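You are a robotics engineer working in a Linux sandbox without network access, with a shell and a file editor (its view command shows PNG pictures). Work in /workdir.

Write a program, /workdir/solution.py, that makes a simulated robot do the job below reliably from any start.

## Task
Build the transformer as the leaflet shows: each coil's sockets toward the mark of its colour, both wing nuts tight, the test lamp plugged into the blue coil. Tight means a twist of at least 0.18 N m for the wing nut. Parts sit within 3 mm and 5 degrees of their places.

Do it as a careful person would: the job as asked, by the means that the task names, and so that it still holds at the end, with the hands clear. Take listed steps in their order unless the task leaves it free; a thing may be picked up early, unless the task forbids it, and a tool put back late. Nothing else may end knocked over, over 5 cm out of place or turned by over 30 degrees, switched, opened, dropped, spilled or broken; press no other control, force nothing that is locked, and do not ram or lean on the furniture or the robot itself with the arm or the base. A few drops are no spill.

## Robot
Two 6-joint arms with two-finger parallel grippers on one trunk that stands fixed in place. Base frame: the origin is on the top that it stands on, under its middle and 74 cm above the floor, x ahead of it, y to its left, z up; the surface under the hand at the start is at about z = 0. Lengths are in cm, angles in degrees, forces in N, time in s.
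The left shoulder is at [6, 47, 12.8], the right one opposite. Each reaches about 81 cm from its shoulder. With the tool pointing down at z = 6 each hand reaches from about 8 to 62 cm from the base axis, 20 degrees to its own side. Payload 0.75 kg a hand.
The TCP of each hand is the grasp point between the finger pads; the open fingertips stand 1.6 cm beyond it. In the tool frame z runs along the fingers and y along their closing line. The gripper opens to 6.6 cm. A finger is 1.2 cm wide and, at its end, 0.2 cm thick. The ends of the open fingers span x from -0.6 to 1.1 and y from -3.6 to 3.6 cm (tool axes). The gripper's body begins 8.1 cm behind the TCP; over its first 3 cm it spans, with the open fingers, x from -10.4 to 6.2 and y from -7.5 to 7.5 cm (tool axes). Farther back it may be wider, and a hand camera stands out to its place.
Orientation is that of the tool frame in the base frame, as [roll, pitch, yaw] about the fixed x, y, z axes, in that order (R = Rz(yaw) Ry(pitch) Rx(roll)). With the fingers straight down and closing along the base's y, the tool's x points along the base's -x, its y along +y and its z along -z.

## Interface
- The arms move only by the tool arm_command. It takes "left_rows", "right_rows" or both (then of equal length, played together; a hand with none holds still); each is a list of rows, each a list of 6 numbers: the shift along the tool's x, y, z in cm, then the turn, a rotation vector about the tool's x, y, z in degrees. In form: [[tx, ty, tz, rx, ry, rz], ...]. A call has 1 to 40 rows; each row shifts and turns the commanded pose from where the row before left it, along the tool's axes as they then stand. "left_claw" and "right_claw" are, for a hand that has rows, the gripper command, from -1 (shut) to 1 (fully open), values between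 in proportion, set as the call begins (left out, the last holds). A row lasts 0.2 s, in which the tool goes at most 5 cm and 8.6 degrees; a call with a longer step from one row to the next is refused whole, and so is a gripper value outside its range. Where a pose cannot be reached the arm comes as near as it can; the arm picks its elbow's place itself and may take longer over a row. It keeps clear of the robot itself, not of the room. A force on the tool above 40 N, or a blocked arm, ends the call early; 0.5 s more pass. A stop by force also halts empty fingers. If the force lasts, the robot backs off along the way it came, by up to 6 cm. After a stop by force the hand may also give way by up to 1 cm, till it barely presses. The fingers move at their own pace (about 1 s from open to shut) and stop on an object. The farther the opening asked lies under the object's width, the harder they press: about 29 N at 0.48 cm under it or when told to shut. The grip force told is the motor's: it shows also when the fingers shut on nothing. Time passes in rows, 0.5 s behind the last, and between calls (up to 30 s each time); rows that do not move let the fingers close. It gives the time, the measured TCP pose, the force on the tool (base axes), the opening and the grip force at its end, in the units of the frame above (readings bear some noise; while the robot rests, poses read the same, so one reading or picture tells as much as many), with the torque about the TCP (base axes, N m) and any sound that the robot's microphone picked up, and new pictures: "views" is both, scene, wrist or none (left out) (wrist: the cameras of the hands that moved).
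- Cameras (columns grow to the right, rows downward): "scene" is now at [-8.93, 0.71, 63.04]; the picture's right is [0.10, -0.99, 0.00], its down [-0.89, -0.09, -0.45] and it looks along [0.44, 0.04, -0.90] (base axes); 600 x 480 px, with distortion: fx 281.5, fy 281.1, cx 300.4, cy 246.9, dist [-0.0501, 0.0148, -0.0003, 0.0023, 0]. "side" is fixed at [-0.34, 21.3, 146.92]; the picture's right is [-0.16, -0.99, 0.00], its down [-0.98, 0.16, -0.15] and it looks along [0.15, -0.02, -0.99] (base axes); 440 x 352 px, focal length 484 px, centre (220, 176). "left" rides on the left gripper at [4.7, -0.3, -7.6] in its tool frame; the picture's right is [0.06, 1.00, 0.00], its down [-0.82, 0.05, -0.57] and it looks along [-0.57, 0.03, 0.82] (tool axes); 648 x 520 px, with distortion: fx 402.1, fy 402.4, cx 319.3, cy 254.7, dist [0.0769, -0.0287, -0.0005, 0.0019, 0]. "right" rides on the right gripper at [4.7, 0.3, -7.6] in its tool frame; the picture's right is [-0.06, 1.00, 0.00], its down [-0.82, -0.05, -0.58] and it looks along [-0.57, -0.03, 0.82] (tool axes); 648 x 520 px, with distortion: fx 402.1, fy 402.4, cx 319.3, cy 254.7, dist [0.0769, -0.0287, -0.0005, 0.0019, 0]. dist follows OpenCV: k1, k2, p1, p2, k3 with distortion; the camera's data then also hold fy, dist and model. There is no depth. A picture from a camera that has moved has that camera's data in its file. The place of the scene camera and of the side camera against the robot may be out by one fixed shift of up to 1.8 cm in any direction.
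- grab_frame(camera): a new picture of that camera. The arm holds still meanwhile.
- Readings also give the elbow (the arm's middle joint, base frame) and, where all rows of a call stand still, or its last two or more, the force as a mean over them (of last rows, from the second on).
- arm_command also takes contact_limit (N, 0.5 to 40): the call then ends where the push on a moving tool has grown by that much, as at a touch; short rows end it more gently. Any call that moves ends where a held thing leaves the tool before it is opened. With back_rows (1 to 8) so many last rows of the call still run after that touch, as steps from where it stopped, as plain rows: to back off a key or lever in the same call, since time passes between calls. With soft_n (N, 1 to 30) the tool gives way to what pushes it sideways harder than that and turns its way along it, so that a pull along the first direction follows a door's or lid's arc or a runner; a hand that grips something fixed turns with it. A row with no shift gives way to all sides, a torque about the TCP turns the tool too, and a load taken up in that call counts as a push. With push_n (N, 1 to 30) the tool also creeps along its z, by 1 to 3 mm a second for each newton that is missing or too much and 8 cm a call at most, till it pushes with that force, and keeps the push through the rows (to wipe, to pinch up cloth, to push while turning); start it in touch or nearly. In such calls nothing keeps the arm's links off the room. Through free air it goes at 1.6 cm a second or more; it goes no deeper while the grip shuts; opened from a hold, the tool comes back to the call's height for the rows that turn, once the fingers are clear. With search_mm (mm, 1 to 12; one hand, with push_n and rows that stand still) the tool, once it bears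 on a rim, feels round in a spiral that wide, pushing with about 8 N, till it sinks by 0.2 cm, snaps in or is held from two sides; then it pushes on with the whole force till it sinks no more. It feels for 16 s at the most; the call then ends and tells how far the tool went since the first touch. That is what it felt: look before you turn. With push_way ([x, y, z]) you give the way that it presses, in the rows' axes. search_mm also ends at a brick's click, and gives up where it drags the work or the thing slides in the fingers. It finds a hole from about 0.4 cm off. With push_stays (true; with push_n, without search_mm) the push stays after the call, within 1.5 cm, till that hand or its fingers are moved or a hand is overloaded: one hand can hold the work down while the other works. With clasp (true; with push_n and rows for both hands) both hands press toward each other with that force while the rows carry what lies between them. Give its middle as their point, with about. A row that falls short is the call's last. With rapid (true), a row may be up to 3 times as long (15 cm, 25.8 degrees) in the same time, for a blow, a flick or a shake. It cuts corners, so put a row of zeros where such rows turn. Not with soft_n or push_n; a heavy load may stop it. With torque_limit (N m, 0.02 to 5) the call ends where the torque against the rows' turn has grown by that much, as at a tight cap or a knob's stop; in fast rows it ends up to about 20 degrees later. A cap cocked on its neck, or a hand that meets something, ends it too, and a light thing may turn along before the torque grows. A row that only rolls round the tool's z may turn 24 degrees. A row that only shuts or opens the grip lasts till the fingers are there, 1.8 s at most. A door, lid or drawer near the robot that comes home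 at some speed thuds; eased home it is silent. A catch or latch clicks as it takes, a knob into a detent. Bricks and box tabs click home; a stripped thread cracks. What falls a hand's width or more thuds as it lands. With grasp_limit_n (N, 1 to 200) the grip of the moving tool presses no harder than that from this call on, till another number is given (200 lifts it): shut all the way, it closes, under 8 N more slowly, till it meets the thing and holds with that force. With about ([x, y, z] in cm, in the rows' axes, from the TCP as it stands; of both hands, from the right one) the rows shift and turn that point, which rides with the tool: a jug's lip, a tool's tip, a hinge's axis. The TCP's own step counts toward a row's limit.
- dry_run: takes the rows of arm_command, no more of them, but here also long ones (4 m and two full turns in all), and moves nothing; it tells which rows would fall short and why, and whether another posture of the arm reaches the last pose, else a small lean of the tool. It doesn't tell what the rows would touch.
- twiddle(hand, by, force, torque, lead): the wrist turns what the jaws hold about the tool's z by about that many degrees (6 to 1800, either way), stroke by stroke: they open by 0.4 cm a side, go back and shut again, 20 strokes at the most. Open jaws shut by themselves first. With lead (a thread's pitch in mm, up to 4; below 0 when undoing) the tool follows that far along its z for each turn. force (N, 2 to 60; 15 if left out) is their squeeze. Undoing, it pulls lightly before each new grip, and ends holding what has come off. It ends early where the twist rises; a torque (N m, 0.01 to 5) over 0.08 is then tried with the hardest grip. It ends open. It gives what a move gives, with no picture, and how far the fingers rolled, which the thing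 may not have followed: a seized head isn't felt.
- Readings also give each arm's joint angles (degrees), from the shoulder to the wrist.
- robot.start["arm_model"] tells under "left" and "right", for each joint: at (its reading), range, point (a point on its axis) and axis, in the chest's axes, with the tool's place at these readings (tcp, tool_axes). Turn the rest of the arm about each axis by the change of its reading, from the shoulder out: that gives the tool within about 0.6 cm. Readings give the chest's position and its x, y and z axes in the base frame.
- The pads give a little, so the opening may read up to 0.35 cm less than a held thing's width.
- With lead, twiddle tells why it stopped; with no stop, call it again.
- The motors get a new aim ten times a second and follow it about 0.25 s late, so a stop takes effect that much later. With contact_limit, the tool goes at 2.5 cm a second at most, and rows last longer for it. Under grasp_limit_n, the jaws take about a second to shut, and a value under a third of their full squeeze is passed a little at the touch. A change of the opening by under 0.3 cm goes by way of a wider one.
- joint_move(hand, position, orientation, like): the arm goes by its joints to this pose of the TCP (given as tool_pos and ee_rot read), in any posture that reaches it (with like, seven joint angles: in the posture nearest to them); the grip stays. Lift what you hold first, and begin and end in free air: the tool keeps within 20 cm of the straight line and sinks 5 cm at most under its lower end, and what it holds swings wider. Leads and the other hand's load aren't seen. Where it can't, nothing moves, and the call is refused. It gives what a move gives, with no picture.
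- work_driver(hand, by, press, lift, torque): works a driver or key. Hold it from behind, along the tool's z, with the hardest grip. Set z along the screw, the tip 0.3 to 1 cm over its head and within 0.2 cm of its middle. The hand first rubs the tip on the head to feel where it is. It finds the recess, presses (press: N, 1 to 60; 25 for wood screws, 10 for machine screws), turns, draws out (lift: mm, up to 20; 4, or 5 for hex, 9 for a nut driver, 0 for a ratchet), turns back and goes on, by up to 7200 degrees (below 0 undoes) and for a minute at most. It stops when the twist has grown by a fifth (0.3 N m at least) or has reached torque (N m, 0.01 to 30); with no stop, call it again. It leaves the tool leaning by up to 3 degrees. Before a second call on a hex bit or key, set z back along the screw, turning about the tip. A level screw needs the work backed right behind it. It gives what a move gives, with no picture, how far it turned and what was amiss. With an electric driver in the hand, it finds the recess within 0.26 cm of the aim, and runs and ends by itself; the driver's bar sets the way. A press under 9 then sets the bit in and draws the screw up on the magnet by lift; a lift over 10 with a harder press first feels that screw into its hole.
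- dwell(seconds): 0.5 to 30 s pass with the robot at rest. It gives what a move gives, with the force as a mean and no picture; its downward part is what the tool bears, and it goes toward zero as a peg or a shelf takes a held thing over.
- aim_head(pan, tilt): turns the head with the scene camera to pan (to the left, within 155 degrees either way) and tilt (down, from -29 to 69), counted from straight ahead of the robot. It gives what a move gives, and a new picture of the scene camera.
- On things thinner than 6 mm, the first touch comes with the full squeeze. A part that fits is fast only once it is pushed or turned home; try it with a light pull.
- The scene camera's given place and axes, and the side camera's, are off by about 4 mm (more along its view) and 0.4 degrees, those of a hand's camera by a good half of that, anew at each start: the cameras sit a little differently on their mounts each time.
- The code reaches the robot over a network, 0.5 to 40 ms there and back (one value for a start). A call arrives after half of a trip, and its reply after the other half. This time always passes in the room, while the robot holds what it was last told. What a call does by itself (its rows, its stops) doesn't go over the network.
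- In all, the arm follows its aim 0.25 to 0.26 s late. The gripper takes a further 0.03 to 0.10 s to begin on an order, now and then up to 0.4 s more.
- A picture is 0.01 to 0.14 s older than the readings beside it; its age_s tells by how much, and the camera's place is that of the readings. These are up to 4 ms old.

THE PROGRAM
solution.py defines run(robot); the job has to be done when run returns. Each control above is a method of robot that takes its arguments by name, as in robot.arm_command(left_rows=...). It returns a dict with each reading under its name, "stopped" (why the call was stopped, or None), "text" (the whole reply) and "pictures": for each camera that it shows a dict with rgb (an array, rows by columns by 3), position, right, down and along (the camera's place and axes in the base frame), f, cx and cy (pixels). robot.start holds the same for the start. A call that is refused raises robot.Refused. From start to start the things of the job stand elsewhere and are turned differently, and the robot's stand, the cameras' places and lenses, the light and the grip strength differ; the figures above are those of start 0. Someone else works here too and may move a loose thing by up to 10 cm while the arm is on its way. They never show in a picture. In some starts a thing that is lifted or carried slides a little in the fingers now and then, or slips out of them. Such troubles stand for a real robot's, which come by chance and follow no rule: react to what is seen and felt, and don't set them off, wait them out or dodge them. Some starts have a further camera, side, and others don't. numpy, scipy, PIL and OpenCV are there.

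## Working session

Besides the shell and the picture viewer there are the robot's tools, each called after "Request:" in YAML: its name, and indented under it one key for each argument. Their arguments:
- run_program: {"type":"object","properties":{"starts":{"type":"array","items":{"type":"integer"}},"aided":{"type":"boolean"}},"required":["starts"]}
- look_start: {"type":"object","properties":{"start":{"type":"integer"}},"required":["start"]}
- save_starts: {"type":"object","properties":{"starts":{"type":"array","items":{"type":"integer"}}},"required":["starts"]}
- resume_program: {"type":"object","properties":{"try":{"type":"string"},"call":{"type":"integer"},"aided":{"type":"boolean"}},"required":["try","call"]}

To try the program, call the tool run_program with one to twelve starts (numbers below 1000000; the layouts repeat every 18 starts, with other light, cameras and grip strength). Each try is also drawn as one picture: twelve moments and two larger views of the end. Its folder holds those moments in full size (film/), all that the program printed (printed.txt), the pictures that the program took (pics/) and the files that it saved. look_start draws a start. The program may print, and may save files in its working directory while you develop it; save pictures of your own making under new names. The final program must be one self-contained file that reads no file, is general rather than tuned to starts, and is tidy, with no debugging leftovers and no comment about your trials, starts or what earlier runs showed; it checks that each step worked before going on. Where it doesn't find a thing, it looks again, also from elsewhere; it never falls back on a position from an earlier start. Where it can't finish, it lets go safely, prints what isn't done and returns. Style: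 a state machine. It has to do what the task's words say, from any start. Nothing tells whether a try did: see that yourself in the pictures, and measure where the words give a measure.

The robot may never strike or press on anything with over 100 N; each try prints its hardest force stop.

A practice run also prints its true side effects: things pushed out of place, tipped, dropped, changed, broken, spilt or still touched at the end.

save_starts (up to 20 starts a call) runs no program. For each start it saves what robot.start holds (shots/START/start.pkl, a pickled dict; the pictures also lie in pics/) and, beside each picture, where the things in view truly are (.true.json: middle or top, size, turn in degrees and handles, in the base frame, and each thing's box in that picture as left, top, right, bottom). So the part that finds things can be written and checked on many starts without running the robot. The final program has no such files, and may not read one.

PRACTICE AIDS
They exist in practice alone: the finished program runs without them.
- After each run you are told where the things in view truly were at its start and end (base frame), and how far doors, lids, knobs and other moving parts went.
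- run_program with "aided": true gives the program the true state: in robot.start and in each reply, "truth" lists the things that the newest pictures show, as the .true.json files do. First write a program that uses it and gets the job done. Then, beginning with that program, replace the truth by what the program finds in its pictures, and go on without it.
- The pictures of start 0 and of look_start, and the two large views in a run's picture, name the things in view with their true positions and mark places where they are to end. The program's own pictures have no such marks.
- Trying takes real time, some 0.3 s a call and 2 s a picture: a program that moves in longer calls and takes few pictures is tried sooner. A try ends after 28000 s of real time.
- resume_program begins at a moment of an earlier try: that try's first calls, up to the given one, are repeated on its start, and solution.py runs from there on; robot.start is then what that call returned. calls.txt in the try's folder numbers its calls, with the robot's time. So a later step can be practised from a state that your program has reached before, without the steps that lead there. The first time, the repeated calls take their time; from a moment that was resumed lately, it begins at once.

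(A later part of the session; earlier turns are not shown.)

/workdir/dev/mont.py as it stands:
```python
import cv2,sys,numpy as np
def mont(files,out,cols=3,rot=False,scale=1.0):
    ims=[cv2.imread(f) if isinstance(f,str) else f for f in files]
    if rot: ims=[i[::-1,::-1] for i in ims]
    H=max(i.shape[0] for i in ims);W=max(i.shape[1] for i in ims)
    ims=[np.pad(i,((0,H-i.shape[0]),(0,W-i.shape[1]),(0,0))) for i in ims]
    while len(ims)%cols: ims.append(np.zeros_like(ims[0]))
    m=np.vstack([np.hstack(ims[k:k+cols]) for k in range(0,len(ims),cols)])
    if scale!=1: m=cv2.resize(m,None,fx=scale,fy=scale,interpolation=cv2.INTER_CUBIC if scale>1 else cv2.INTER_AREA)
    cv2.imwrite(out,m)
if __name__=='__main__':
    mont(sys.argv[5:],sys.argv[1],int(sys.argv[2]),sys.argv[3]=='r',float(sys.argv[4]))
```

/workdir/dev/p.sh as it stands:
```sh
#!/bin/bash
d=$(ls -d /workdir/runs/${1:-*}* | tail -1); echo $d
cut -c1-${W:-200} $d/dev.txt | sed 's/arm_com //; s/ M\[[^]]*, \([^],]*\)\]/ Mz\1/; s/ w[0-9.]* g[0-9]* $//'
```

```bash
cd /workdir && W=170 dev/p.sh 016 | awk '/STATE 279/{f=1} f' | head -230
```

```text
== STATE 279 place first nut
  #280 379s l p[26.47, 5.09, 16.52] F[4.0, -8.4, 1.1] Mz0.0
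     held {'first nut': array([ 0.68, 63.05])}
  #281 look left stand 0.83/115 red coil 0.86/99 blue coil 0.89/71 clamp bar 0.40/21 | first nut (0.13 -0.01 1.88 | 179.7 1.5 -0.2)
  #282 380s l p[26.41, 5.28, 15.6] F[4.3, -7.1, 0.9] Mz-0.02
     held {'first nut': array([ 0.67, 66.05])}
  #283 look left stand 0.86/112 red coil 0.86/108 blue coil 0.90/60 clamp bar 0.50/25 | first nut (0.15 -0.01 1.87 | 179.7 1.6 -0.2)
  #284 382s l p[26.44, 5.3, 15.6] F[-2.4, 6.4, -0.2] Mz0.03
     hover (0.01 -0.01 1.57 | -0.1 -0.3 -0.0) [0.03 0.03 0.05 0.51 0.5  0.46]
  #285 382s l p[26.45, 5.28, 15.59] F[-0.8, 2.0, 6.2] Mz0.0
     level (-0.01 0.00 1.56 | -0.0 -0.3 -0.0)
  #286 384s l p[26.46, 5.26, 15.57] F[1.7, -4.7, 12.7] Mz-0.01
     level (-0.06 0.02 1.53 | 0.3 0.6 -0.0)
     held {'first nut': array([ 0.66, 69.05])}
  #287 look left stand 0.84/109 red coil 0.86/108 blue coil 0.88/71 clamp bar 0.45/23 | first nut (0.16 -0.02 1.88 | -179.8 3.0 0.3)
     end (-0.06 0.02 1.51 | 0.7 -0.8 -0.6)
     held {'first nut': array([ 0.66, 69.05])}
  #288 look left stand 0.84/109 red coil 0.86/108 blue coil 0.87/71 clamp bar 0.45/23 | first nut (0.16 -0.02 1.89 | -179.6 3.3 0.5)
  #289 385s l p[26.45, 5.3, 15.58] F[-0.5, 0.4, 0.3] Mz-0.03
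  #290 386s l p[26.45, 5.32, 15.58] F[-0.5, 2.3, -0.4] Mz-0.04
  #291 387s l p[26.45, 5.32, 15.59] F[-0.2, 0.5, -1.1] Mz0.01
  #292 388s l p[26.45, 5.32, 15.58] F[-0.2, -1.1, 0.6] Mz-0.02
  #293 389s l p[26.45, 5.32, 15.58] F[0.3, -1.4, 0.8] Mz0.0
  #294 390s l p[26.45, 5.32, 15.58] F[0.0, -0.4, 1.2] Mz0.0
     hover (-0.01 -0.02 1.51 | 0.7 -1.2 0.1) [0.04 0.04 0.05 0.49 0.49 0.45]
  #295 391s l p[26.46, 5.33, 15.58] F[3.8, -6.4, 5.3] Mz-0.05
     level (-0.03 -0.02 1.50 | 1.0 -0.5 -0.3)
  #296 392s l p[26.46, 5.33, 15.57] F[1.2, -2.7, 11.2] Mz-0.01
     level (-0.05 -0.02 1.49 | 1.2 0.2 -0.4)
     held {'first nut': array([ 0.66, 69.05])}
  #297 look left stand 0.85/113 red coil 0.84/108 blue coil 0.89/74 clamp bar 0.43/23 | first nut (0.16 -0.02 1.89 | -179.4 3.4 0.7)
     end (-0.02 -0.00 1.50 | 1.4 0.0 -0.6)
     held {'first nut': array([ 0.67, 69.05])}
  #298 look left stand 0.84/113 red coil 0.83/108 blue coil 0.86/74 clamp bar 0.39/24 | first nut (0.16 -0.03 1.89 | -179.1 3.4 0.9)
  #299 393s l p[26.47, 5.31, 15.58] F[1.2, -1.3, 3.9] Mz-0.01
  #300 394s l p[26.47, 5.31, 15.58] F[2.1, -4.5, 4.8] Mz0.03
  #301 395s l p[26.47, 5.32, 15.59] F[2.5, -4.5, 3.6] Mz-0.02
  #302 396s l p[26.46, 5.34, 15.58] F[0.0, 0.9, 1.8] Mz0.05
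  #303 397s l p[26.44, 5.37, 15.58] F[-0.7, -1.7, 0.6] Mz-0.01
     hover (0.02 -0.01 1.50 | 1.8 -0.1 -0.3) [0.04 0.04 0.05 0.5  0.49 0.46]
  #304 398s l p[26.44, 5.37, 15.58] F[-2.6, 6.3, 3.0] Mz0.01
     level (0.02 -0.01 1.50 | 1.8 -0.1 -0.3)
  #305 399s l p[26.39, 5.35, 15.58] F[-3.1, 5.1, 8.7] Mz-0.03
     level (0.03 -0.01 1.50 | 0.5 0.1 -0.3)
     held {'first nut': array([ 0.62, 69.05])}
  #306 look left stand 0.83/109 red coil 0.81/108 blue coil 0.86/75 clamp bar 0.44/23 | first nut (0.16 -0.02 1.89 | -179.4 3.4 0.8)
     end (0.02 -0.00 1.50 | 0.2 0.2 -0.3)
     held {'first nut': array([ 0.62, 69.05])}
  #307 look left stand 0.83/109 red coil 0.82/108 blue coil 0.86/75 clamp bar 0.44/23 | first nut (0.17 -0.02 1.88 | -179.5 3.3 0.7)
     hover (0.02 -0.00 1.50 | 0.1 0.3 -0.2) [0.03 0.02 0.04 0.49 0.49 0.45]
  #308 401s l p[26.4, 5.33, 15.59] F[-3.5, 5.9, 1.6] Mz0.0
     level (0.01 -0.00 1.51 | 0.0 0.1 0.1)
  #309 402s l p[26.41, 5.33, 15.58] F[-1.9, 2.2, 8.1] Mz0.02
     level (-0.00 -0.01 1.50 | 0.0 0.1 0.1)
     held {'first nut': array([ 0.64, 69.05])}
  #310 look left stand 0.84/108 red coil 0.79/109 blue coil 0.88/76 clamp bar 0.50/23 | first nut (0.17 -0.02 1.87 | -179.6 3.4 0.6)
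     end (0.01 -0.00 1.49 | -0.1 -0.0 0.2)
     held {'first nut': array([ 0.65, 69.05])}
  #311 look left stand 0.84/108 red coil 0.79/109 blue coil 0.87/76 clamp bar 0.47/23 | first nut (0.17 -0.02 1.87 | -179.7 3.4 0.5)
     hover (0.01 -0.00 1.50 | -0.2 -0.0 0.3) [0.03 0.02 0.04 0.48 0.49 0.45]
  #312 404s l p[26.41, 5.33, 15.58] F[-1.6, 5.5, 2.2] Mz0.01
     level (0.01 -0.00 1.50 | -0.2 -0.1 0.3)
  #313 405s l p[26.41, 5.33, 15.58] F[-0.5, 0.5, 9.1] Mz-0.02
     level (0.01 -0.00 1.50 | -0.2 -0.1 0.3)
     held {'first nut': array([ 0.65, 68.05])}
  #314 look left stand 0.84/109 red coil 0.81/109 blue coil 0.87/76 clamp bar 0.46/23 | first nut (0.18 -0.01 1.85 | 179.7 3.3 0.1)
     end (0.02 -0.01 1.51 | -0.7 -0.1 0.7)
Trouble at the first nut: the first nut doesn't go in.
   TRUE wing nut [26.8, 5.7, 14.4] -134.0 1 [13.4, 15.4]
   TRUE wing nut [23.3, -21.2, 2.0] -160.0 0 [1.0, 3.0]
   TRUE core stand [25.4, -2.0, 7.2] -90.0 0 [1.0, 13.4]
== STATE 314 recover first nut
  #315 407s l p[26.37, 5.38, 16.78] F[-1.6, 1.6, -3.3] Mz-0.01
   TRUE wing nut [26.7, 5.7, 15.6] -134.0 1 [14.6, 16.6]
   TRUE wing nut [23.3, -21.2, 2.0] -160.0 0 [1.0, 3.0]
   TRUE core stand [25.4, -2.0, 7.2] -90.0 0 [1.0, 13.4]
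== STATE 315 put_down first nut
  #316 410s l p[25.34, 12.48, 5.36] F[0.1, -1.0, 2.4] Mz-0.07
  #317 look left stand 0.87/3 | first nut (0.18 -0.01 1.87 | 179.8 3.5 -0.2)
  #318 411s l p[25.33, 12.49, 3.67] F[0.5, -0.8, 2.7] Mz0.07
  #319 412s l p[25.34, 12.53, 3.14] F[-2.3, 4.9, 4.1] Mz0.05
     level (0.14 0.08 0.31 | 0.0 -0.5 -0.1)
  #320 413s l p[25.36, 12.5, 3.11] F[-5.4, 8.5, 15.0] Mz0.07
     level (0.10 0.08 0.28 | 0.0 -0.4 -0.0)
   TRUE wing nut [25.6, 12.9, 2.0] -135.0 0 [1.0, 3.0]
   TRUE wing nut [23.3, -21.2, 2.0] -160.0 0 [1.0, 3.0]
   TRUE core stand [25.4, -2.0, 7.2] -90.0 0 [1.0, 13.4]
== STATE 320 release first nut
  #321 416s l p[25.34, 12.49, 3.12] F[0.2, -1.7, -0.1] Mz-0.03
  #322 418s l p[25.27, 12.52, 8.54] F[0.6, -2.1, -4.1] Mz0.0
  #323 419s l p[25.23, 12.48, 8.6] F[0.6, -1.1, -4.4] Mz-0.05
  #324 look left stand 0.87/33 red coil 0.85/11 clamp bar 0.61/5 first nut 0.67/75
     released (-1.01 7.11 -11.17 | 0.0 1.0 134.4)
== STATE 324 choose first nut
     grasp left (0.00 0.00 1.97 | 180.0 0.0 0.0) stand (0.00 7.80 9.40 | 0.0 0.0 135.0)
== STATE 324 pick first nut
  #325 421s l p[25.28, 12.48, 8.12] F[1.1, -0.3, 2.9] Mz-0.02
  #326 look left stand 0.87/27 red coil 0.84/11 first nut 0.69/73
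  #327 423s l p[25.32, 12.38, 3.41] F[0.8, -0.6, 2.8] Mz-0.05
  #328 look left stand 0.85/11 first nut 0.60/81
  #329 424s l p[25.38, 12.34, 3.06] F[1.1, -1.1, 2.5] Mz0.05
  #330 425s l p[25.36, 12.32, 3.05] F[1.2, -3.4, 6.3] Mz0.05
  #331 427s l p[25.27, 12.52, 5.2] F[0.5, -1.5, -3.2] Mz-0.02
     held {'first nut': array([ 0.64, 56.75])}
  #332 look left stand 0.81/3 | first nut (0.15 0.03 1.95 | 178.4 -0.4 -1.2)
   TRUE wing nut [25.4, 13.0, 4.1] -136.0 0 [3.1, 5.2]
   TRUE wing nut [23.3, -21.2, 2.0] -160.0 0 [1.0, 3.0]
   TRUE core stand [25.4, -2.0, 7.2] -90.0 0 [1.0, 13.4]
== STATE 332 place first nut
  #333 430s l p[26.53, 5.41, 17.02] F[-1.0, 2.3, 1.0] Mz-0.02
     held {'first nut': array([ 0.63, 68.05])}
  #334 look left stand 0.83/117 red coil 0.87/99 blue coil 0.94/59 clamp bar 0.40/24 | first nut (0.18 0.01 1.89 | 178.8 -0.6 0.1)
  #335 431s l p[26.53, 5.14, 15.76] F[1.1, -0.9, 2.3] Mz-0.01
  #336 432s l p[26.52, 5.24, 15.39] F[-3.0, 5.8, 0.2] Mz0.01
     held {'first nut': array([ 0.7 , 61.55])}
  #337 look left stand 0.81/114 red coil 0.88/99 blue coil 0.91/46 clamp bar 0.47/22 | first nut (0.18 0.01 1.88 | 178.6 -0.2 0.6)
  #338 433s l p[26.47, 5.31, 15.31] F[-0.6, 0.5, -3.5] Mz-0.01
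  #339 434s l p[26.46, 5.24, 15.38] F[3.6, -9.4, 1.0] Mz0.0
  #340 435s l p[26.47, 5.25, 15.4] F[1.9, -3.3, -1.3] Mz0.01
  #341 436s l p[26.53, 5.23, 15.55] F[1.7, -1.6, -4.5] Mz0.04
  #342 437s l p[26.48, 5.27, 15.59] F[0.9, -3.2, -1.9] Mz0.02
  #343 438s l p[26.53, 5.29, 15.59] F[0.7, -3.2, 0.9] Mz0.0
     hover (0.00 -0.03 1.54 | -0.5 -0.1 -0.3) [0.06 0.06 0.07 0.54 0.52 0.47]
  #344 439s l p[26.55, 5.29, 15.55] F[-0.1, 0.7, 0.9] Mz0.02
     level (-0.01 -0.04 1.50 | -0.5 -0.1 0.3)
  #345 440s l p[26.46, 5.3, 14.9] F[1.7, -2.8, 4.8] Mz0.0
     level (0.06 0.02 0.85 | -0.3 -0.1 -0.2)
  #346 441s l p[26.46, 5.3, 14.9] F[-0.1, -0.3, 3.2] Mz-0.01
     level (0.06 0.01 0.85 | -0.4 -0.1 -0.1)
  #347 442s l p[26.47, 5.29, 14.89] F[-5.0, 7.6, 4.4] Mz0.0
     level (0.05 0.01 0.85 | -0.4 -0.2 -0.1)
  #348 443s l p[26.46, 5.3, 14.89] F[0.6, -2.7, 10.7] Mz0.04
     level (0.04 0.02 0.84 | -0.2 0.6 -0.1)
     held {'first nut': array([ 0.67, 60.05])}
  #349 look left stand 0.86/112 red coil 0.86/100 blue coil 0.89/52 clamp bar 0.54/21 | first nut (0.22 0.02 1.89 | 178.5 -0.9 1.5)
     end (0.10 -0.01 0.83 | -0.4 1.3 -0.9)
   TRUE wing nut [26.6, 5.8, 13.8] -134.0 0 [12.8, 14.8]
   TRUE wing nut [23.3, -21.2, 2.0] -160.0 0 [1.0, 3.0]
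   TRUE core stand [25.4, -2.0, 7.2] -90.0 0 [1.0, 13.4]
== STATE 349 screw first nut
  #350 448s l p[26.3, 5.45, 14.81] F[-2.3, 6.1, 5.7] Mz0.08
  #351 449s l p[26.3, 5.46, 14.81] F[1.3, -0.3, 0.3] Mz0.01
  #352 452s l p[26.38, 5.34, 14.66] F[-1.7, 3.0, 0.0] Mz0.0
  #353 look left stand 0.87/114 red coil 0.88/109 blue coil 0.88/16 clamp bar 0.63/27 first nut 0.60/80
     nut (-0.03 7.83 10.13 | 0.1 0.2 134.5) (-0.06 0.03 1.84 | -179.1 0.1 0.7)
  #354 453s l p[26.43, 5.35, 14.65] F[1.5, -2.4, 5.9] Mz0.03
  #355 457s l p[26.35, 5.38, 14.58] F[-0.3, 0.3, 4.7] Mz0.05
  #356 459s l p[26.35, 5.39, 14.58] F[-1.1, -0.3, 0.1] Mz0.03
  #357 461s l p[26.39, 5.33, 14.57] F[0.5, -1.1, 1.8] Mz-0.09
  #358 look left stand 0.86/114 red coil 0.87/109 blue coil 0.89/15 clamp bar 0.64/26 first nut 0.59/78
     nut (-0.02 7.83 10.06 | 0.1 0.2 134.8) (-0.06 -0.01 1.81 | -179.2 -0.0 0.5)
  #359 463s l p[26.39, 5.34, 14.56] F[0.9, -2.5, 3.4] Mz-0.07
  #360 467s l p[26.36, 5.38, 14.52] F[-1.2, 1.7, 1.0] Mz0.05
  #361 468s l p[26.36, 5.38, 14.52] F[-2.0, 3.4, -0.5] Mz-0.02
  #362 471s l p[26.39, 5.36, 14.52] F[0.5, -0.4, 1.5] Mz-0.02
  #363 look left stand 0.86/114 red coil 0.87/109 blue coil 0.90/15 clamp bar 0.62/26 first nut 0.59/78
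     nut (-0.01 7.82 9.99 | 0.2 0.3 135.0) (-0.04 -0.01 1.81 | -179.2 -0.2 0.5)
  #364 472s l p[26.39, 5.35, 14.52] F[-0.6, 2.3, 2.0] Mz-0.04
  #365 476s l p[26.37, 5.38, 14.48] F[-1.8, 3.3, -0.1] Mz0.05
  #366 478s l p[26.37, 5.37, 14.49] F[-3.0, 4.4, -0.6] Mz0.01
  #367 480s l p[26.38, 5.35, 14.49] F[-0.9, 0.4, -0.1] Mz0.01
  #368 look left stand 0.87/114 red coil 0.88/109 blue coil 0.89/15 clamp bar 0.68/25 first nut 0.60/71
     nut (-0.03 7.82 9.93 | 0.1 -0.3 137.2) (-0.04 -0.01 1.82 | -179.2 0.4 -1.7)
  #369 482s l p[26.39, 5.35, 14.49] F[-1.4, 3.0, 0.1] Mz-0.03
  #370 486s l p[26.36, 5.38, 14.43] F[-1.9, 3.6, 0.5] Mz0.05
  #371 487s l p[26.37, 5.37, 14.44] F[-2.6, 4.6, -1.5] Mz-0.03
  #372 489s l p[26.36, 5.38, 14.51] F[-2.9, 6.7, -2.9] Mz-0.02
  #373 look left stand 0.87/116 red coil 0.88/109 blue coil 0.88/14 clamp bar 0.72/23 first nut 0.60/75
     nut (-0.01 7.82 9.87 | 0.2 0.3 135.4) (-0.01 0.00 1.92 | -179.3 -0.5 -0.1)
  #374 491s l p[26.37, 5.37, 14.52] F[-3.5, 6.9, 0.0] Mz-0.03
  #375 495s l p[26.39, 5.35, 14.47] F[0.9, -0.2, 3.1] Mz0.05
  #376 497s l p[26.4, 5.34, 14.47] F[-1.5, 3.3, -0.3] Mz0.02
  #377 499s l p[26.42, 5.34, 14.46] F[-0.9, 3.9, -0.2] Mz-0.03
  #378 look left stand 0.86/116 red coil 0.88/110 blue coil 0.89/15 clamp bar 0.70/24 first nut 0.62/70
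     nut (-0.01 7.82 9.82 | -0.1 0.0 136.8) (-0.07 0.00 1.94 | -179.1 -0.1 -1.7)
  #379 501s l p[26.43, 5.35, 14.46] F[-0.5, 2.3, -0.4] Mz-0.01
  #380 505s l p[26.35, 5.4, 14.4] F[0.7, -3.2, 6.2] Mz-0.01
  #381 506s l p[26.35, 5.4, 14.41] F[-1.0, 0.8, -0.6] Mz0.0
  #382 509s l p[26.39, 5.32, 14.4] F[-2.8, 5.1, -1.5] Mz-0.04
  #383 look left stand 0.87/116 red coil 0.89/110 blue coil 0.90/15 clamp bar 0.70/23 first nut 0.60/70
     nut (-0.03 7.82 9.78 | 0.2 -0.3 138.1) (-0.05 0.00 1.88 | -179.3 0.2 -2.8)
  #384 511s l p[26.41, 5.32, 14.4] F[-3.3, 4.3, -0.1] Mz-0.04
  #385 515s l p[26.36, 5.37, 14.36] F[0.2, -2.2, 5.0] Mz0.03
  #386 517s l p[26.35, 5.39, 14.35] F[-1.4, 4.0, -1.6] Mz0.0
  #387 519s l p[26.37, 5.34, 14.36] F[-0.2, 0.0, 0.4] Mz-0.02
  #388 look left stand 0.86/116 red coil 0.89/109 blue coil 0.91/13 clamp bar 0.77/21 first nut 0.61/70
     nut (-0.02 7.82 9.72 | 0.1 -0.3 138.6) (-0.03 0.01 1.90 | -179.1 0.2 -3.3)
  #389 521s l p[26.38, 5.36, 14.36] F[-1.4, 2.0, 0.3] Mz-0.06
  #390 525s l p[26.39, 5.36, 14.35] F[1.3, -1.8, 4.4] Mz0.06
  #391 527s l p[26.38, 5.37, 14.35] F[-1.2, 4.4, -1.9] Mz0.02
  #392 529s l p[26.41, 5.27, 14.37] F[-0.4, 0.5, -1.1] Mz-0.03
  #393 look left stand 0.86/115 red coil 0.89/109 blue coil 0.90/16 clamp bar 0.75/22 first nut 0.66/72
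     nut (-0.01 7.82 9.66 | 0.1 0.2 136.6) (-0.10 0.04 1.96 | -179.1 -0.2 -1.4)
  #394 531s l p[26.45, 5.3, 14.37] F[-0.2, -1.1, 0.3] Mz-0.05
  #395 535s l p[26.35, 5.4, 14.31] F[-0.3, -3.0, 3.2] Mz0.02
  #396 536s l p[26.4, 5.27, 14.29] F[0.0, 0.4, -0.5] Mz0.03
  #397 538s l p[26.33, 5.3, 14.31] F[1.0, -3.4, 1.9] Mz-0.07
  #398 look left stand 0.86/120 red coil 0.88/108 blue coil 0.84/14 clamp bar 0.73/22 first nut 0.60/71
     nut (-0.03 7.82 9.61 | 0.2 -0.3 138.2) (-0.03 0.08 1.94 | -179.2 0.2 -3.0)
  #399 540s l p[26.41, 5.35, 14.31] F[1.3, -1.1, -0.4] Mz-0.02
  #400 544s l p[26.39, 5.36, 14.3] F[-3.5, 5.2, -1.1] Mz0.05
  #401 545s l p[26.39, 5.37, 14.3] F[-2.0, 4.0, -1.8] Mz0.02
  #402 548s l p[26.4, 5.32, 14.4] F[-2.2, 4.0, -0.9] Mz-0.02
  #403 look left stand 0.86/120 red coil 0.88/111 blue coil 0.90/15 clamp bar 0.82/20 first nut 0.57/70
     nut (-0.01 7.82 9.55 | 0.1 -0.2 138.5) (-0.05 -0.00 2.11 | -179.3 0.1 -3.0)
  #404 550s l p[26.4, 5.35, 14.41] F[-2.3, 3.3, -0.3] Mz-0.02
  #405 553s l p[26.38, 5.35, 14.37] F[1.9, -4.1, 6.7] Mz0.07
  #406 555s l p[26.37, 5.37, 14.38] F[-1.9, 2.2, -1.8] Mz0.03
  #407 557s l p[26.39, 5.28, 14.35] F[-0.5, 1.8, 0.5] Mz-0.02
  #408 look left stand 0.86/120 red coil 0.88/110 blue coil 0.90/15 clamp bar 0.85/21 first nut 0.53/70
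     nut (-0.02 7.82 9.51 | 0.1 -0.2 138.6) (-0.07 0.03 2.10 | -179.3 0.2 -3.5)
  #409 559s l p[26.35, 5.43, 14.09] F[2.6, -5.9, 2.0] Mz-0.05
  #410 560s l p[26.34, 5.43, 14.08] F[0.6, -1.3, -0.1] Mz0.01
  #411 561s l p[26.36, 5.45, 14.08] F[-1.8, 3.6, 0.3] Mz-0.18 w3.28 g33 ['stopped in row 3 (left hand): the torque grew by the amount asked; the co
  #412 562s l p[26.36, 5.45, 14.08] F[-1.7, 3.9, 0.5] Mz0.19
  #413 564s l p[26.36, 5.46, 14.08] F[0.1, 0.3, -0.2] Mz0.29
  #414 565s l p[26.37, 5.46, 14.08] F[-0.5, -0.2, -0.5] Mz0.32
  #415 566s l p[26.37, 5.48, 14.08] F[-0.9, 0.2, 0.1] Mz0.33
  #416 568s l p[26.38, 5.48, 14.08] F[-2.4, 4.5, -0.6] Mz0.31
  #417 569s l p[26.4, 5.48, 14.1] F[-2.7, 4.6, 0.4] Mz0.26
  #418 570s l p[26.41, 5.39, 14.1] F[-0.8, -0.5, 0.0] Mz0.22
  #419 572s l p[26.41, 5.28, 14.08] F[1.3, -3.7, 0.2] Mz0.11
  #420 573s l p[26.4, 5.19, 14.11] F[1.0, -2.7, 0.3] Mz0.08
  #421 574s l p[26.35, 5.08, 14.09] F[1.4, -3.9, 0.1] Mz0.02
  #422 576s l p[26.34, 5.08, 14.09] F[3.4, -8.9, 2.3] Mz0.37
  #423 578s l p[26.27, 4.99, 14.1] F[-0.2, -0.8, -0.9] Mz0.01
  #424 580s l p[26.28, 5.35, 14.03] F[0.8, -0.4, -0.1] Mz-0.02
  #425 look left stand 0.73/11 red coil 0.78/41 clamp bar 0.66/16 first nut 0.31/77
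   TRUE wing nut [26.6, 5.8, 13.2] -151.0 0 [12.2, 14.2]
   TRUE wing nut [23.3, -21.2, 2.0] -160.0 0 [1.0, 3.0]
```

```bash
cd /workdir && W=170 dev/p.sh 016 | awk '/#425 look/{f=1} f' | grep -v "cand\|TRUE core" | head -150; cat dev/dbg.py
```

```text
  #425 look left stand 0.73/11 red coil 0.78/41 clamp bar 0.66/16 first nut 0.31/77
   TRUE wing nut [26.6, 5.8, 13.2] -151.0 0 [12.2, 14.2]
   TRUE wing nut [23.3, -21.2, 2.0] -160.0 0 [1.0, 3.0]
Trouble at the first nut: the first nut isn't on its stud as it was.
   TRUE wing nut [26.6, 5.8, 13.2] -151.0 0 [12.2, 14.2]
   TRUE wing nut [23.3, -21.2, 2.0] -160.0 0 [1.0, 3.0]
== STATE 425 recover first nut
  #426 582s l p[26.33, 5.38, 14.03] F[1.6, -3.1, 0.0] Mz-0.02
  #427 584s l p[26.12, 5.43, 18.33] F[1.5, -1.5, -3.4] Mz0.01
== STATE 427 survey first nut
  #428 589s l p[28.57, 24.59, 24.19] F[3.8, -3.8, 1.3] Mz-0.03
  #429 590s r p[28.87, -28.81, 23.63] F[-4.0, -2.9, -3.4] Mz-0.01
  #432 look scene stand 0.63/209 red coil 0.65/142 blue coil 0.64/132 clamp bar 0.56/95 core 0.55/16 yoke 0.63/29 lamp 0.79/37 second nut 0.48/79
  #432 look right stand 0.74/164 red coil 0.82/113 blue coil 0.86/125 clamp bar 0.59/78 core 0.40/5 yoke 0.68/10 lamp 0.73/38 second nut 0.82/73
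  #432 look left stand 0.81/153 red coil 0.82/126 blue coil 0.83/114 clamp bar 0.61/94 core 0.48/10 yoke 0.73/24 lamp 0.66/23 second nut 0.76/63
     support {'stand': 0.51, 'red coil': 0.97, 'blue coil': 0.98, 'clamp bar': 0.48, 'core': 0.03, 'yoke': 0.18, 'lamp': 0.87, 'second nut': 0.75}
  #433 595s l p[19.25, 22.2, 23.31] F[1.9, -4.1, 1.8] Mz0.02
  #434 596s r p[19.3, -26.74, 23.27] F[3.0, 3.7, 2.5] Mz0.01
  #437 look scene stand 0.66/209 red coil 0.65/142 blue coil 0.64/132 clamp bar 0.56/95 core 0.42/16 yoke 0.62/29 lamp 0.79/37 second nut 0.47/79
  #437 look right stand 0.81/183 red coil 0.82/112 blue coil 0.76/121 clamp bar 0.60/94 core 0.62/7 yoke 0.79/27 lamp 0.91/16 second nut 0.74/79
  #437 look left stand 0.77/185 red coil 0.80/122 blue coil 0.78/113 clamp bar 0.60/93 core 0.67/7 yoke 0.76/28 lamp 0.71/23 second nut 0.73/81
     support {'stand': 0.61, 'red coil': 0.93, 'blue coil': 0.84, 'clamp bar': 0.52, 'core': 0.03, 'yoke': 0.29, 'lamp': 0.8, 'second nut': 0.74}
== STATE 437 choose first nut
     grasp left (0.00 0.00 1.97 | 180.0 0.0 0.0) stand (0.00 7.80 9.40 | 0.0 0.0 135.0)
== STATE 437 pick first nut
  #438 600s r p[29.27, -36.86, 23.81] F[-2.9, -0.8, -3.4] Mz-0.02
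  #439 604s l p[18.53, 20.34, 8.12] F[-0.6, -1.3, 3.5] Mz-0.04
  #440 look left first nut 0.43/69
   TRUE wing nut [26.6, 5.8, 13.2] -151.0 0 [12.2, 14.2]
   TRUE wing nut [23.3, -21.2, 2.0] -160.0 0 [1.0, 3.0]
  #441 606s l p[18.78, 20.61, 3.5] F[0.0, -0.7, 3.2] Mz0.01
  #442 look left first nut 0.31/70
   TRUE wing nut [26.6, 5.8, 13.2] -151.0 0 [12.2, 14.2]
   TRUE wing nut [23.3, -21.2, 2.0] -160.0 0 [1.0, 3.0]
Trouble at the first nut: the first nut isn't where it was.
   TRUE wing nut [26.6, 5.8, 13.2] -151.0 0 [12.2, 14.2]
   TRUE wing nut [23.3, -21.2, 2.0] -160.0 0 [1.0, 3.0]
== STATE 442 recover first nut
  #443 607s l p[18.75, 20.69, 3.32] F[0.8, -0.5, 0.5] Mz0.03
  #444 609s l p[18.63, 20.56, 8.2] F[0.7, -0.5, -4.7] Mz-0.02
== STATE 444 survey first nut
  #445 612s l p[28.73, 24.9, 24.1] F[-3.8, 3.4, -3.8] Mz0.03
  #446 613s r p[28.94, -28.83, 23.83] F[-4.1, -3.6, -3.1] Mz-0.02
  #449 look scene stand 0.65/209 red coil 0.66/142 blue coil 0.64/132 clamp bar 0.56/95 core 0.52/16 yoke 0.62/29 lamp 0.79/37 second nut 0.48/79
  #449 look right stand 0.72/164 red coil 0.84/113 blue coil 0.84/125 clamp bar 0.61/78 core 0.38/5 yoke 0.72/11 lamp 0.80/38 second nut 0.81/73
  #449 look left stand 0.78/167 red coil 0.84/126 blue coil 0.83/113 clamp bar 0.60/94 core 0.51/10 yoke 0.71/25 lamp 0.61/23 second nut 0.72/61
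     support {'stand': 0.51, 'red coil': 1.0, 'blue coil': 0.96, 'clamp bar': 0.49, 'core': 0.02, 'yoke': 0.18, 'lamp': 0.92, 'second nut': 0.69}
  #450 617s l p[19.18, 22.41, 23.03] F[3.3, -5.9, 3.2] Mz0.03
  #451 619s r p[19.11, -26.81, 22.99] F[3.0, 4.1, 2.5] Mz0.0
  #454 look scene stand 0.66/209 red coil 0.66/142 blue coil 0.64/132 clamp bar 0.56/95 core 0.46/16 yoke 0.63/29 lamp 0.79/37 second nut 0.47/79
  #454 look right stand 0.79/184 red coil 0.83/112 blue coil 0.75/122 clamp bar 0.60/94 core 0.61/7 yoke 0.79/27 lamp 0.89/16 second nut 0.75/79
  #454 look left stand 0.77/186 red coil 0.83/122 blue coil 0.79/113 clamp bar 0.61/93 core 0.61/8 yoke 0.72/28 lamp 0.67/23 second nut 0.71/81
     support {'stand': 0.6, 'red coil': 0.97, 'blue coil': 0.85, 'clamp bar': 0.52, 'core': 0.03, 'yoke': 0.28, 'lamp': 0.76, 'second nut': 0.72}
== STATE 454 choose first nut
     grasp left (0.00 0.00 1.97 | 180.0 0.0 0.0) stand (0.00 7.80 9.40 | 0.0 0.0 135.0)
== STATE 454 pick first nut
  #455 623s r p[29.16, -36.72, 23.97] F[-4.4, -1.9, -4.5] Mz0.01
  #456 626s l p[18.92, 20.56, 7.91] F[-0.2, 0.6, 1.7] Mz0.03
  #457 look left first nut 0.45/75
   TRUE wing nut [26.6, 5.8, 13.2] -151.0 0 [12.2, 14.2]
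   TRUE wing nut [23.3, -21.2, 2.0] -160.0 0 [1.0, 3.0]
  #458 628s l p[19.09, 20.31, 3.54] F[0.2, -0.1, 2.7] Mz-0.07
  #459 look left first nut 0.42/74
   TRUE wing nut [26.6, 5.8, 13.2] -151.0 0 [12.2, 14.2]
   TRUE wing nut [23.3, -21.2, 2.0] -160.0 0 [1.0, 3.0]
  #460 630s l p[19.31, 20.35, 2.97] F[-0.9, 1.3, 1.6] Mz0.01
  #461 632s l p[19.33, 20.42, 2.83] F[-2.1, 2.6, 0.8] Mz-0.04
Trouble at the first nut: the first nut wasn't caught by the fingers.
   TRUE wing nut [26.6, 5.8, 13.2] -151.0 0 [12.2, 14.2]
   TRUE wing nut [23.3, -21.2, 2.0] -160.0 0 [1.0, 3.0]
== STATE 461 recover first nut
  #462 633s l p[19.35, 20.41, 2.83] F[-0.7, 0.8, 0.1] Mz0.04
  #463 635s l p[19.49, 20.17, 7.98] F[0.5, -0.8, -4.5] Mz0.0
== STATE 463 survey first nut
  #464 638s l p[29.02, 24.98, 24.01] F[-3.6, 2.3, -3.0] Mz0.0
  #465 640s r p[28.94, -28.69, 23.86] F[-3.8, -4.1, -1.7] Mz0.02
  #468 look scene stand 0.63/209 red coil 0.66/142 blue coil 0.64/132 clamp bar 0.56/95 core 0.47/16 yoke 0.63/29 lamp 0.79/37 second nut 0.49/79
  #468 look right stand 0.79/163 red coil 0.82/113 blue coil 0.87/125 clamp bar 0.60/78 core 0.39/5 yoke 0.63/11 lamp 0.80/38 second nut 0.81/73
  #468 look left stand 0.79/165 red coil 0.84/126 blue coil 0.82/115 clamp bar 0.59/94 core 0.61/10 yoke 0.62/25 lamp 0.66/23 second nut 0.72/58
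     support {'stand': 0.54, 'red coil': 0.99, 'blue coil': 0.98, 'clamp bar': 0.48, 'core': 0.03, 'yoke': 0.15, 'lamp': 0.95, 'second nut': 0.69}
  #469 644s l p[19.46, 22.74, 22.95] F[2.0, -5.1, 2.9] Mz0.02
  #470 645s r p[19.32, -26.51, 23.18] F[4.8, 5.0, 2.8] Mz0.0
  #473 look scene stand 0.67/209 red coil 0.66/142 blue coil 0.63/132 clamp bar 0.56/95 core 0.47/16 yoke 0.64/29 lamp 0.79/37 second nut 0.49/79
  #473 look right stand 0.81/183 red coil 0.81/112 blue coil 0.76/121 clamp bar 0.58/94 core 0.66/7 yoke 0.78/27 lamp 0.89/16 second nut 0.74/79
  #473 look left stand 0.78/185 red coil 0.82/122 blue coil 0.79/112 clamp bar 0.58/91 core 0.54/7 yoke 0.73/27 lamp 0.72/36 second nut 0.70/81
     support {'stand': 0.62, 'red coil': 0.95, 'blue coil': 0.84, 'clamp bar': 0.48, 'core': 0.03, 'yoke': 0.28, 'lamp': 0.91, 'second nut': 0.73}
  #474 650s l p[39.72, 23.63, 23.0] F[-6.3, 4.3, -4.3] Mz0.01
  #475 652s r p[39.65, -26.73, 22.82] F[-5.7, -3.7, -3.9] Mz0.01
  #478 look scene stand 0.63/209 red coil 0.66/142 blue coil 0.64/132 clamp bar 0.56/95 core 0.57/16 yoke 0.65/29 lamp 0.80/37 second nut 0.43/79
  #478 look right stand 0.69/42 red coil 0.80/27 blue coil 0.71/32 clamp bar 0.59/63 core 0.57/8 yoke 0.60/28 lamp 0.94/13 second nut 0.79/77
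  #478 look left stand 0.66/38 red coil 0.74/26 blue coil 0.68/27 clamp bar 0.61/56 core 0.53/7 yoke 0.60/27 lamp 0.81/20 second nut 0.68/22
     support {'stand': 0.22, 'red coil': 0.4, 'blue coil': 0.35, 'clamp bar': 0.38, 'core': 0.04, 'yoke': 0.19, 'lamp': 0.81, 'second nut': 0.48}
  #479 656s l p[28.83, 13.57, 25.17] F[-4.0, 5.6, -3.4] Mz-0.04
  #480 658s r p[28.59, -17.79, 24.78] F[1.1, 1.4, -2.2] Mz-0.02
  #483 look scene stand 0.64/209 red coil 0.66/142 blue coil 0.63/132 clamp bar 0.56/95 core 0.50/16 yoke 0.67/29 lamp 0.79/37 second nut 0.50/79
  #483 look right stand 0.80/160 red coil 0.84/116 blue coil 0.84/120 clamp bar 0.57/78 core 0.41/5 yoke 0.73/12
  #483 look left stand 0.77/141 red coil 0.88/120 blue coil 0.85/115 clamp bar 0.61/87 core 0.75/7 yoke 0.81/15 lamp 0.65/23 second nut 0.74/63
     support {'stand': 0.51, 'red coil': 1.04, 'blue coil': 0.96, 'clamp bar': 0.46, 'core': 0.03, 'yoke': 0.19, 'lamp': 0.54, 'second nut': 0.37}
  #484 662s l p[19.71, 11.43, 22.71] F[2.6, -7.9, 3.2] Mz-0.03
  #485 663s r p[19.31, -15.76, 22.85] F[3.5, 7.5, 2.9] Mz-0.01
  #488 look scene stand 0.66/209 red coil 0.66/142 blue coil 0.63/132 clamp bar 0.56/95 core 0.51/16 yoke 0.66/29 lamp 0.79/37 second nut 0.47/76
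  #488 look right stand 0.80/182 red coil 0.77/115 blue coil 0.79/112 clamp bar 0.60/83 core 0.60/7 yoke 0.77/27
  #488 look left stand 0.82/183 red coil 0.81/117 blue coil 0.82/114 clamp bar 0.64/84 core 0.64/7 yoke 0.80/27 lamp 0.70/36 second nut 0.71/82
     support {'stand': 0.62, 'red coil': 0.91, 'blue coil': 0.86, 'clamp bar': 0.51, 'core': 0.04, 'yoke': 0.3, 'lamp': 0.68, 'second nut': 0.39}
  #489 667s l p[38.05, 12.05, 22.98] F[-6.3, 7.1, -4.4] Mz0.01
  #490 670s r p[37.81, -15.97, 22.73] F[-5.9, -6.3, -3.8] Mz0.0
  #493 look scene stand 0.64/209 red coil 0.66/142 blue coil 0.63/132 clamp bar 0.56/95 core 0.63/16 yoke 0.71/29 lamp 0.79/37 second nut 0.49/79
  #493 look right stand 0.63/49 red coil 0.77/26 blue coil 0.64/10 clamp bar 0.53/38 yoke 0.66/14
  #493 look left stand 0.78/50 blue coil 0.71/26 clamp bar 0.48/27 yoke 0.57/8 lamp 0.83/36 second nut 0.71/55
     support {'stand': 0.24, 'red coil': 0.33, 'blue coil': 0.29, 'clamp bar': 0.21, 'core': 0.03, 'yoke': 0.15, 'lamp': 0.8, 'second nut': 0.3}
  #494 674s l p[27.9, 34.04, 24.99] F[5.2, -2.9, 1.7] Mz0.04
  #495 676s r p[28.5, -37.57, 25.04] F[4.3, 3.1, 3.1] Mz-0.02
  #498 look scene stand 0.66/209 red coil 0.66/142 blue coil 0.64/133 clamp bar 0.56/95 core 0.43/16 yoke 0.66/29 lamp 0.81/37 second nut 0.47/79
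  #498 look right stand 0.77/159 red coil 0.83/113 blue coil 0.85/127 clamp bar 0.61/95 core 0.49/10 yoke 0.68/25 lamp 0.75/33 second nut 0.80/72
  #498 look left stand 0.63/155 red coil 0.82/126 blue coil 0.80/113 clamp bar 0.66/73 yoke 0.77/21 lamp 0.88/20 second nut 0.69/38
     support {'stand': 0.46, 'red coil': 0.98, 'blue coil': 0.95, 'clamp bar': 0.54, 'core': 0.01, 'yoke': 0.23, 'lamp': 0.98, 'second nut': 0.56}
Trouble at the first nut: the first nut isn't to be seen.
   TRUE wing nut [26.6, 5.8, 13.2] -151.0 0 [12.2, 14.2]
   TRUE wing nut [23.3, -21.2, 2.0] -160.0 0 [1.0, 3.0]
== STATE 498 recover first nut
== STATE 498 survey first nut
  #499 680s l p[29.07, 24.53, 24.02] F[-3.7, 3.5, -2.6] Mz-0.03
  #500 682s r p[28.94, -28.65, 23.96] F[-3.4, -2.9, -2.3] Mz0.0
  #503 look scene stand 0.64/209 red coil 0.66/142 blue coil 0.64/133 clamp bar 0.56/95 core 0.47/16 yoke 0.65/29 lamp 0.79/37 second nut 0.48/78
  #503 look right stand 0.76/161 red coil 0.84/113 blue coil 0.85/125 clamp bar 0.58/78 core 0.40/5 yoke 0.73/12 lamp 0.77/38 second nut 0.81/73
  #503 look left stand 0.80/165 red coil 0.82/126 blue coil 0.83/115 clamp bar 0.59/93 core 0.54/7 yoke 0.76/21 lamp 0.73/23 second nut 0.72/59
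     support {'stand': 0.53, 'red coil': 0.98, 'blue coil': 0.97, 'clamp bar': 0.46, 'core': 0.02, 'yoke': 0.2, 'lamp': 0.96, 'second nut': 0.69}
  #504 686s l p[19.38, 22.22, 23.21] F[2.7, -5.2, 2.3] Mz-0.01
  #505 688s r p[19.42, -26.87, 22.99] F[2.9, 3.6, 3.5] Mz-0.01
  #508 look scene stand 0.66/209 red coil 0.66/142 blue coil 0.64/132 clamp bar 0.57/95 core 0.43/16 yoke 0.67/29 lamp 0.78/37 second nut 0.47/78
  #508 look right stand 0.81/181 red coil 0.81/112 blue coil 0.75/123 clamp bar 0.58/94 core 0.57/7 yoke 0.75/27 lamp 0.87/16 second nut 0.75/80
  #508 look left stand 0.76/185 red coil 0.81/122 blue coil 0.77/113 clamp bar 0.61/90 core 0.61/7 yoke 0.76/27 lamp 0.74/36 second nut 0.68/81
     support {'stand': 0.6, 'red coil': 0.95, 'blue coil': 0.83, 'clamp bar': 0.51, 'core': 0.03, 'yoke': 0.28, 'lamp': 0.92, 'second nut': 0.71}
  #509 692s l p[39.97, 23.13, 22.91] F[-5.5, 4.0, -2.8] Mz0.04
  #510 694s r p[39.53, -26.7, 22.73] F[-6.4, -3.1, -3.5] Mz0.0
  #513 look scene stand 0.63/209 red coil 0.66/142 blue coil 0.63/133 clamp bar 0.56/95 core 0.61/16 yoke 0.67/29 lamp 0.80/37 second nut 0.42/78
  #513 look right stand 0.70/40 red coil 0.80/27 blue coil 0.71/31 clamp bar 0.60/63 core 0.53/8 yoke 0.61/28 lamp 0.91/13 second nut 0.78/77
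  #513 look left stand 0.67/38 red coil 0.71/22 blue coil 0.68/27 clamp bar 0.58/51 core 0.57/6 yoke 0.62/23 lamp 0.74/22 second nut 0.71/26
     support {'stand': 0.21, 'red coil': 0.39, 'blue coil': 0.35, 'clamp bar': 0.36, 'core': 0.04, 'yoke': 0.2, 'lamp': 0.79, 'second nut': 0.49}
  #514 699s l p[28.96, 13.27, 25.21] F[-4.7, 6.6, -3.1] Mz0.0
  #515 701s r p[28.53, -17.53, 24.79] F[0.4, 0.2, -3.4] Mz0.0
  #518 look scene stand 0.65/209 red coil 0.67/142 blue coil 0.62/133 clamp bar 0.56/95 core 0.54/16 yoke 0.68/29 lamp 0.79/37 second nut 0.51/78
  #518 look right stand 0.79/160 red coil 0.85/116 blue coil 0.85/120 clamp bar 0.58/78 core 0.53/5 yoke 0.68/12
  #518 look left stand 0.77/135 red coil 0.88/119 blue coil 0.84/115 clamp bar 0.59/83 core 0.73/5 yoke 0.69/12 lamp 0.67/23 second nut 0.70/62
     support {'stand': 0.51, 'red coil': 1.04, 'blue coil': 0.95, 'clamp bar': 0.44, 'core': 0.04, 'yoke': 0.16, 'lamp': 0.55, 'second nut': 0.33}
  #519 705s l p[19.5, 11.28, 22.74] F[3.1, -8.1, 2.1] Mz-0.04
  #520 706s r p[19.3, -15.57, 22.88] F[2.6, 6.3, 3.4] Mz0.0
  #523 look scene stand 0.67/209 red coil 0.67/142 blue coil 0.63/133 clamp bar 0.56/95 core 0.57/16 yoke 0.68/29 lamp 0.79/37 second nut 0.46/74
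  #523 look right stand 0.80/182 red coil 0.78/115 blue coil 0.76/112 clamp bar 0.61/83 core 0.62/7 yoke 0.78/27
  #523 look left stand 0.80/184 red coil 0.82/116 blue coil 0.81/114 clamp bar 0.65/83 core 0.61/7 yoke 0.81/27 lamp 0.64/23 second nut 0.71/83
def overlay(b,view,names=None,label=''):
    im=cv2.resize(np.ascontiguousarray(np.uint8(view.image)[:,:,::-1]),None,fx=2,fy=2,interpolation=cv2.INTER_CUBIC)
    names=list(b.known)+([view.camera] if view.camera in HANDS else []) if names is None else names
    cam=b.camera(view)
    for n,rows in b.visible(view,names).items():
        px,nr,_=view.project(b.between(cam,b.thing(n))[0],rows)
        for p,q in zip(px,nr):
            t=q[::-1]*[1,-1]; a,c=(p+.25-t*1.2)*2*16,(p+.25+t*1.2)*2*16
            cv2.line(im,tuple(int(v) for v in a),tuple(int(v) for v in c),(0,255,255) if n in b.holder else (0,255,0),1,cv2.LINE_AA,4)
    if view.camera in HANDS: im=np.ascontiguousarray(im[::-1,::-1])
    cv2.putText(im,label,(5,30),0,.9,(255,0,255),2)
    return im
def DEBUG(*a): print('    ',*[ps(v) if getattr(v,'shape',0)==(4,4) else v for v in a])
def ps(T): return '(%.2f %.2f %.2f | %.1f %.1f %.1f)'%(*T[:3,3],*Rotation.from_matrix(T[:3,:3]).as_euler('xyz',degrees=True))
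```

```bash
cd /workdir && python dev/mont.py /tmp/m.png 3 n 1 runs/016_start3/o0281l.jpg runs/016_start3/o0283l.jpg runs/016_start3/o0287l.jpg runs/016_start3/o0353l.jpg runs/016_start3/o0408l.jpg runs/016_start3/o0425l.jpg
```

```text
(no output)
```

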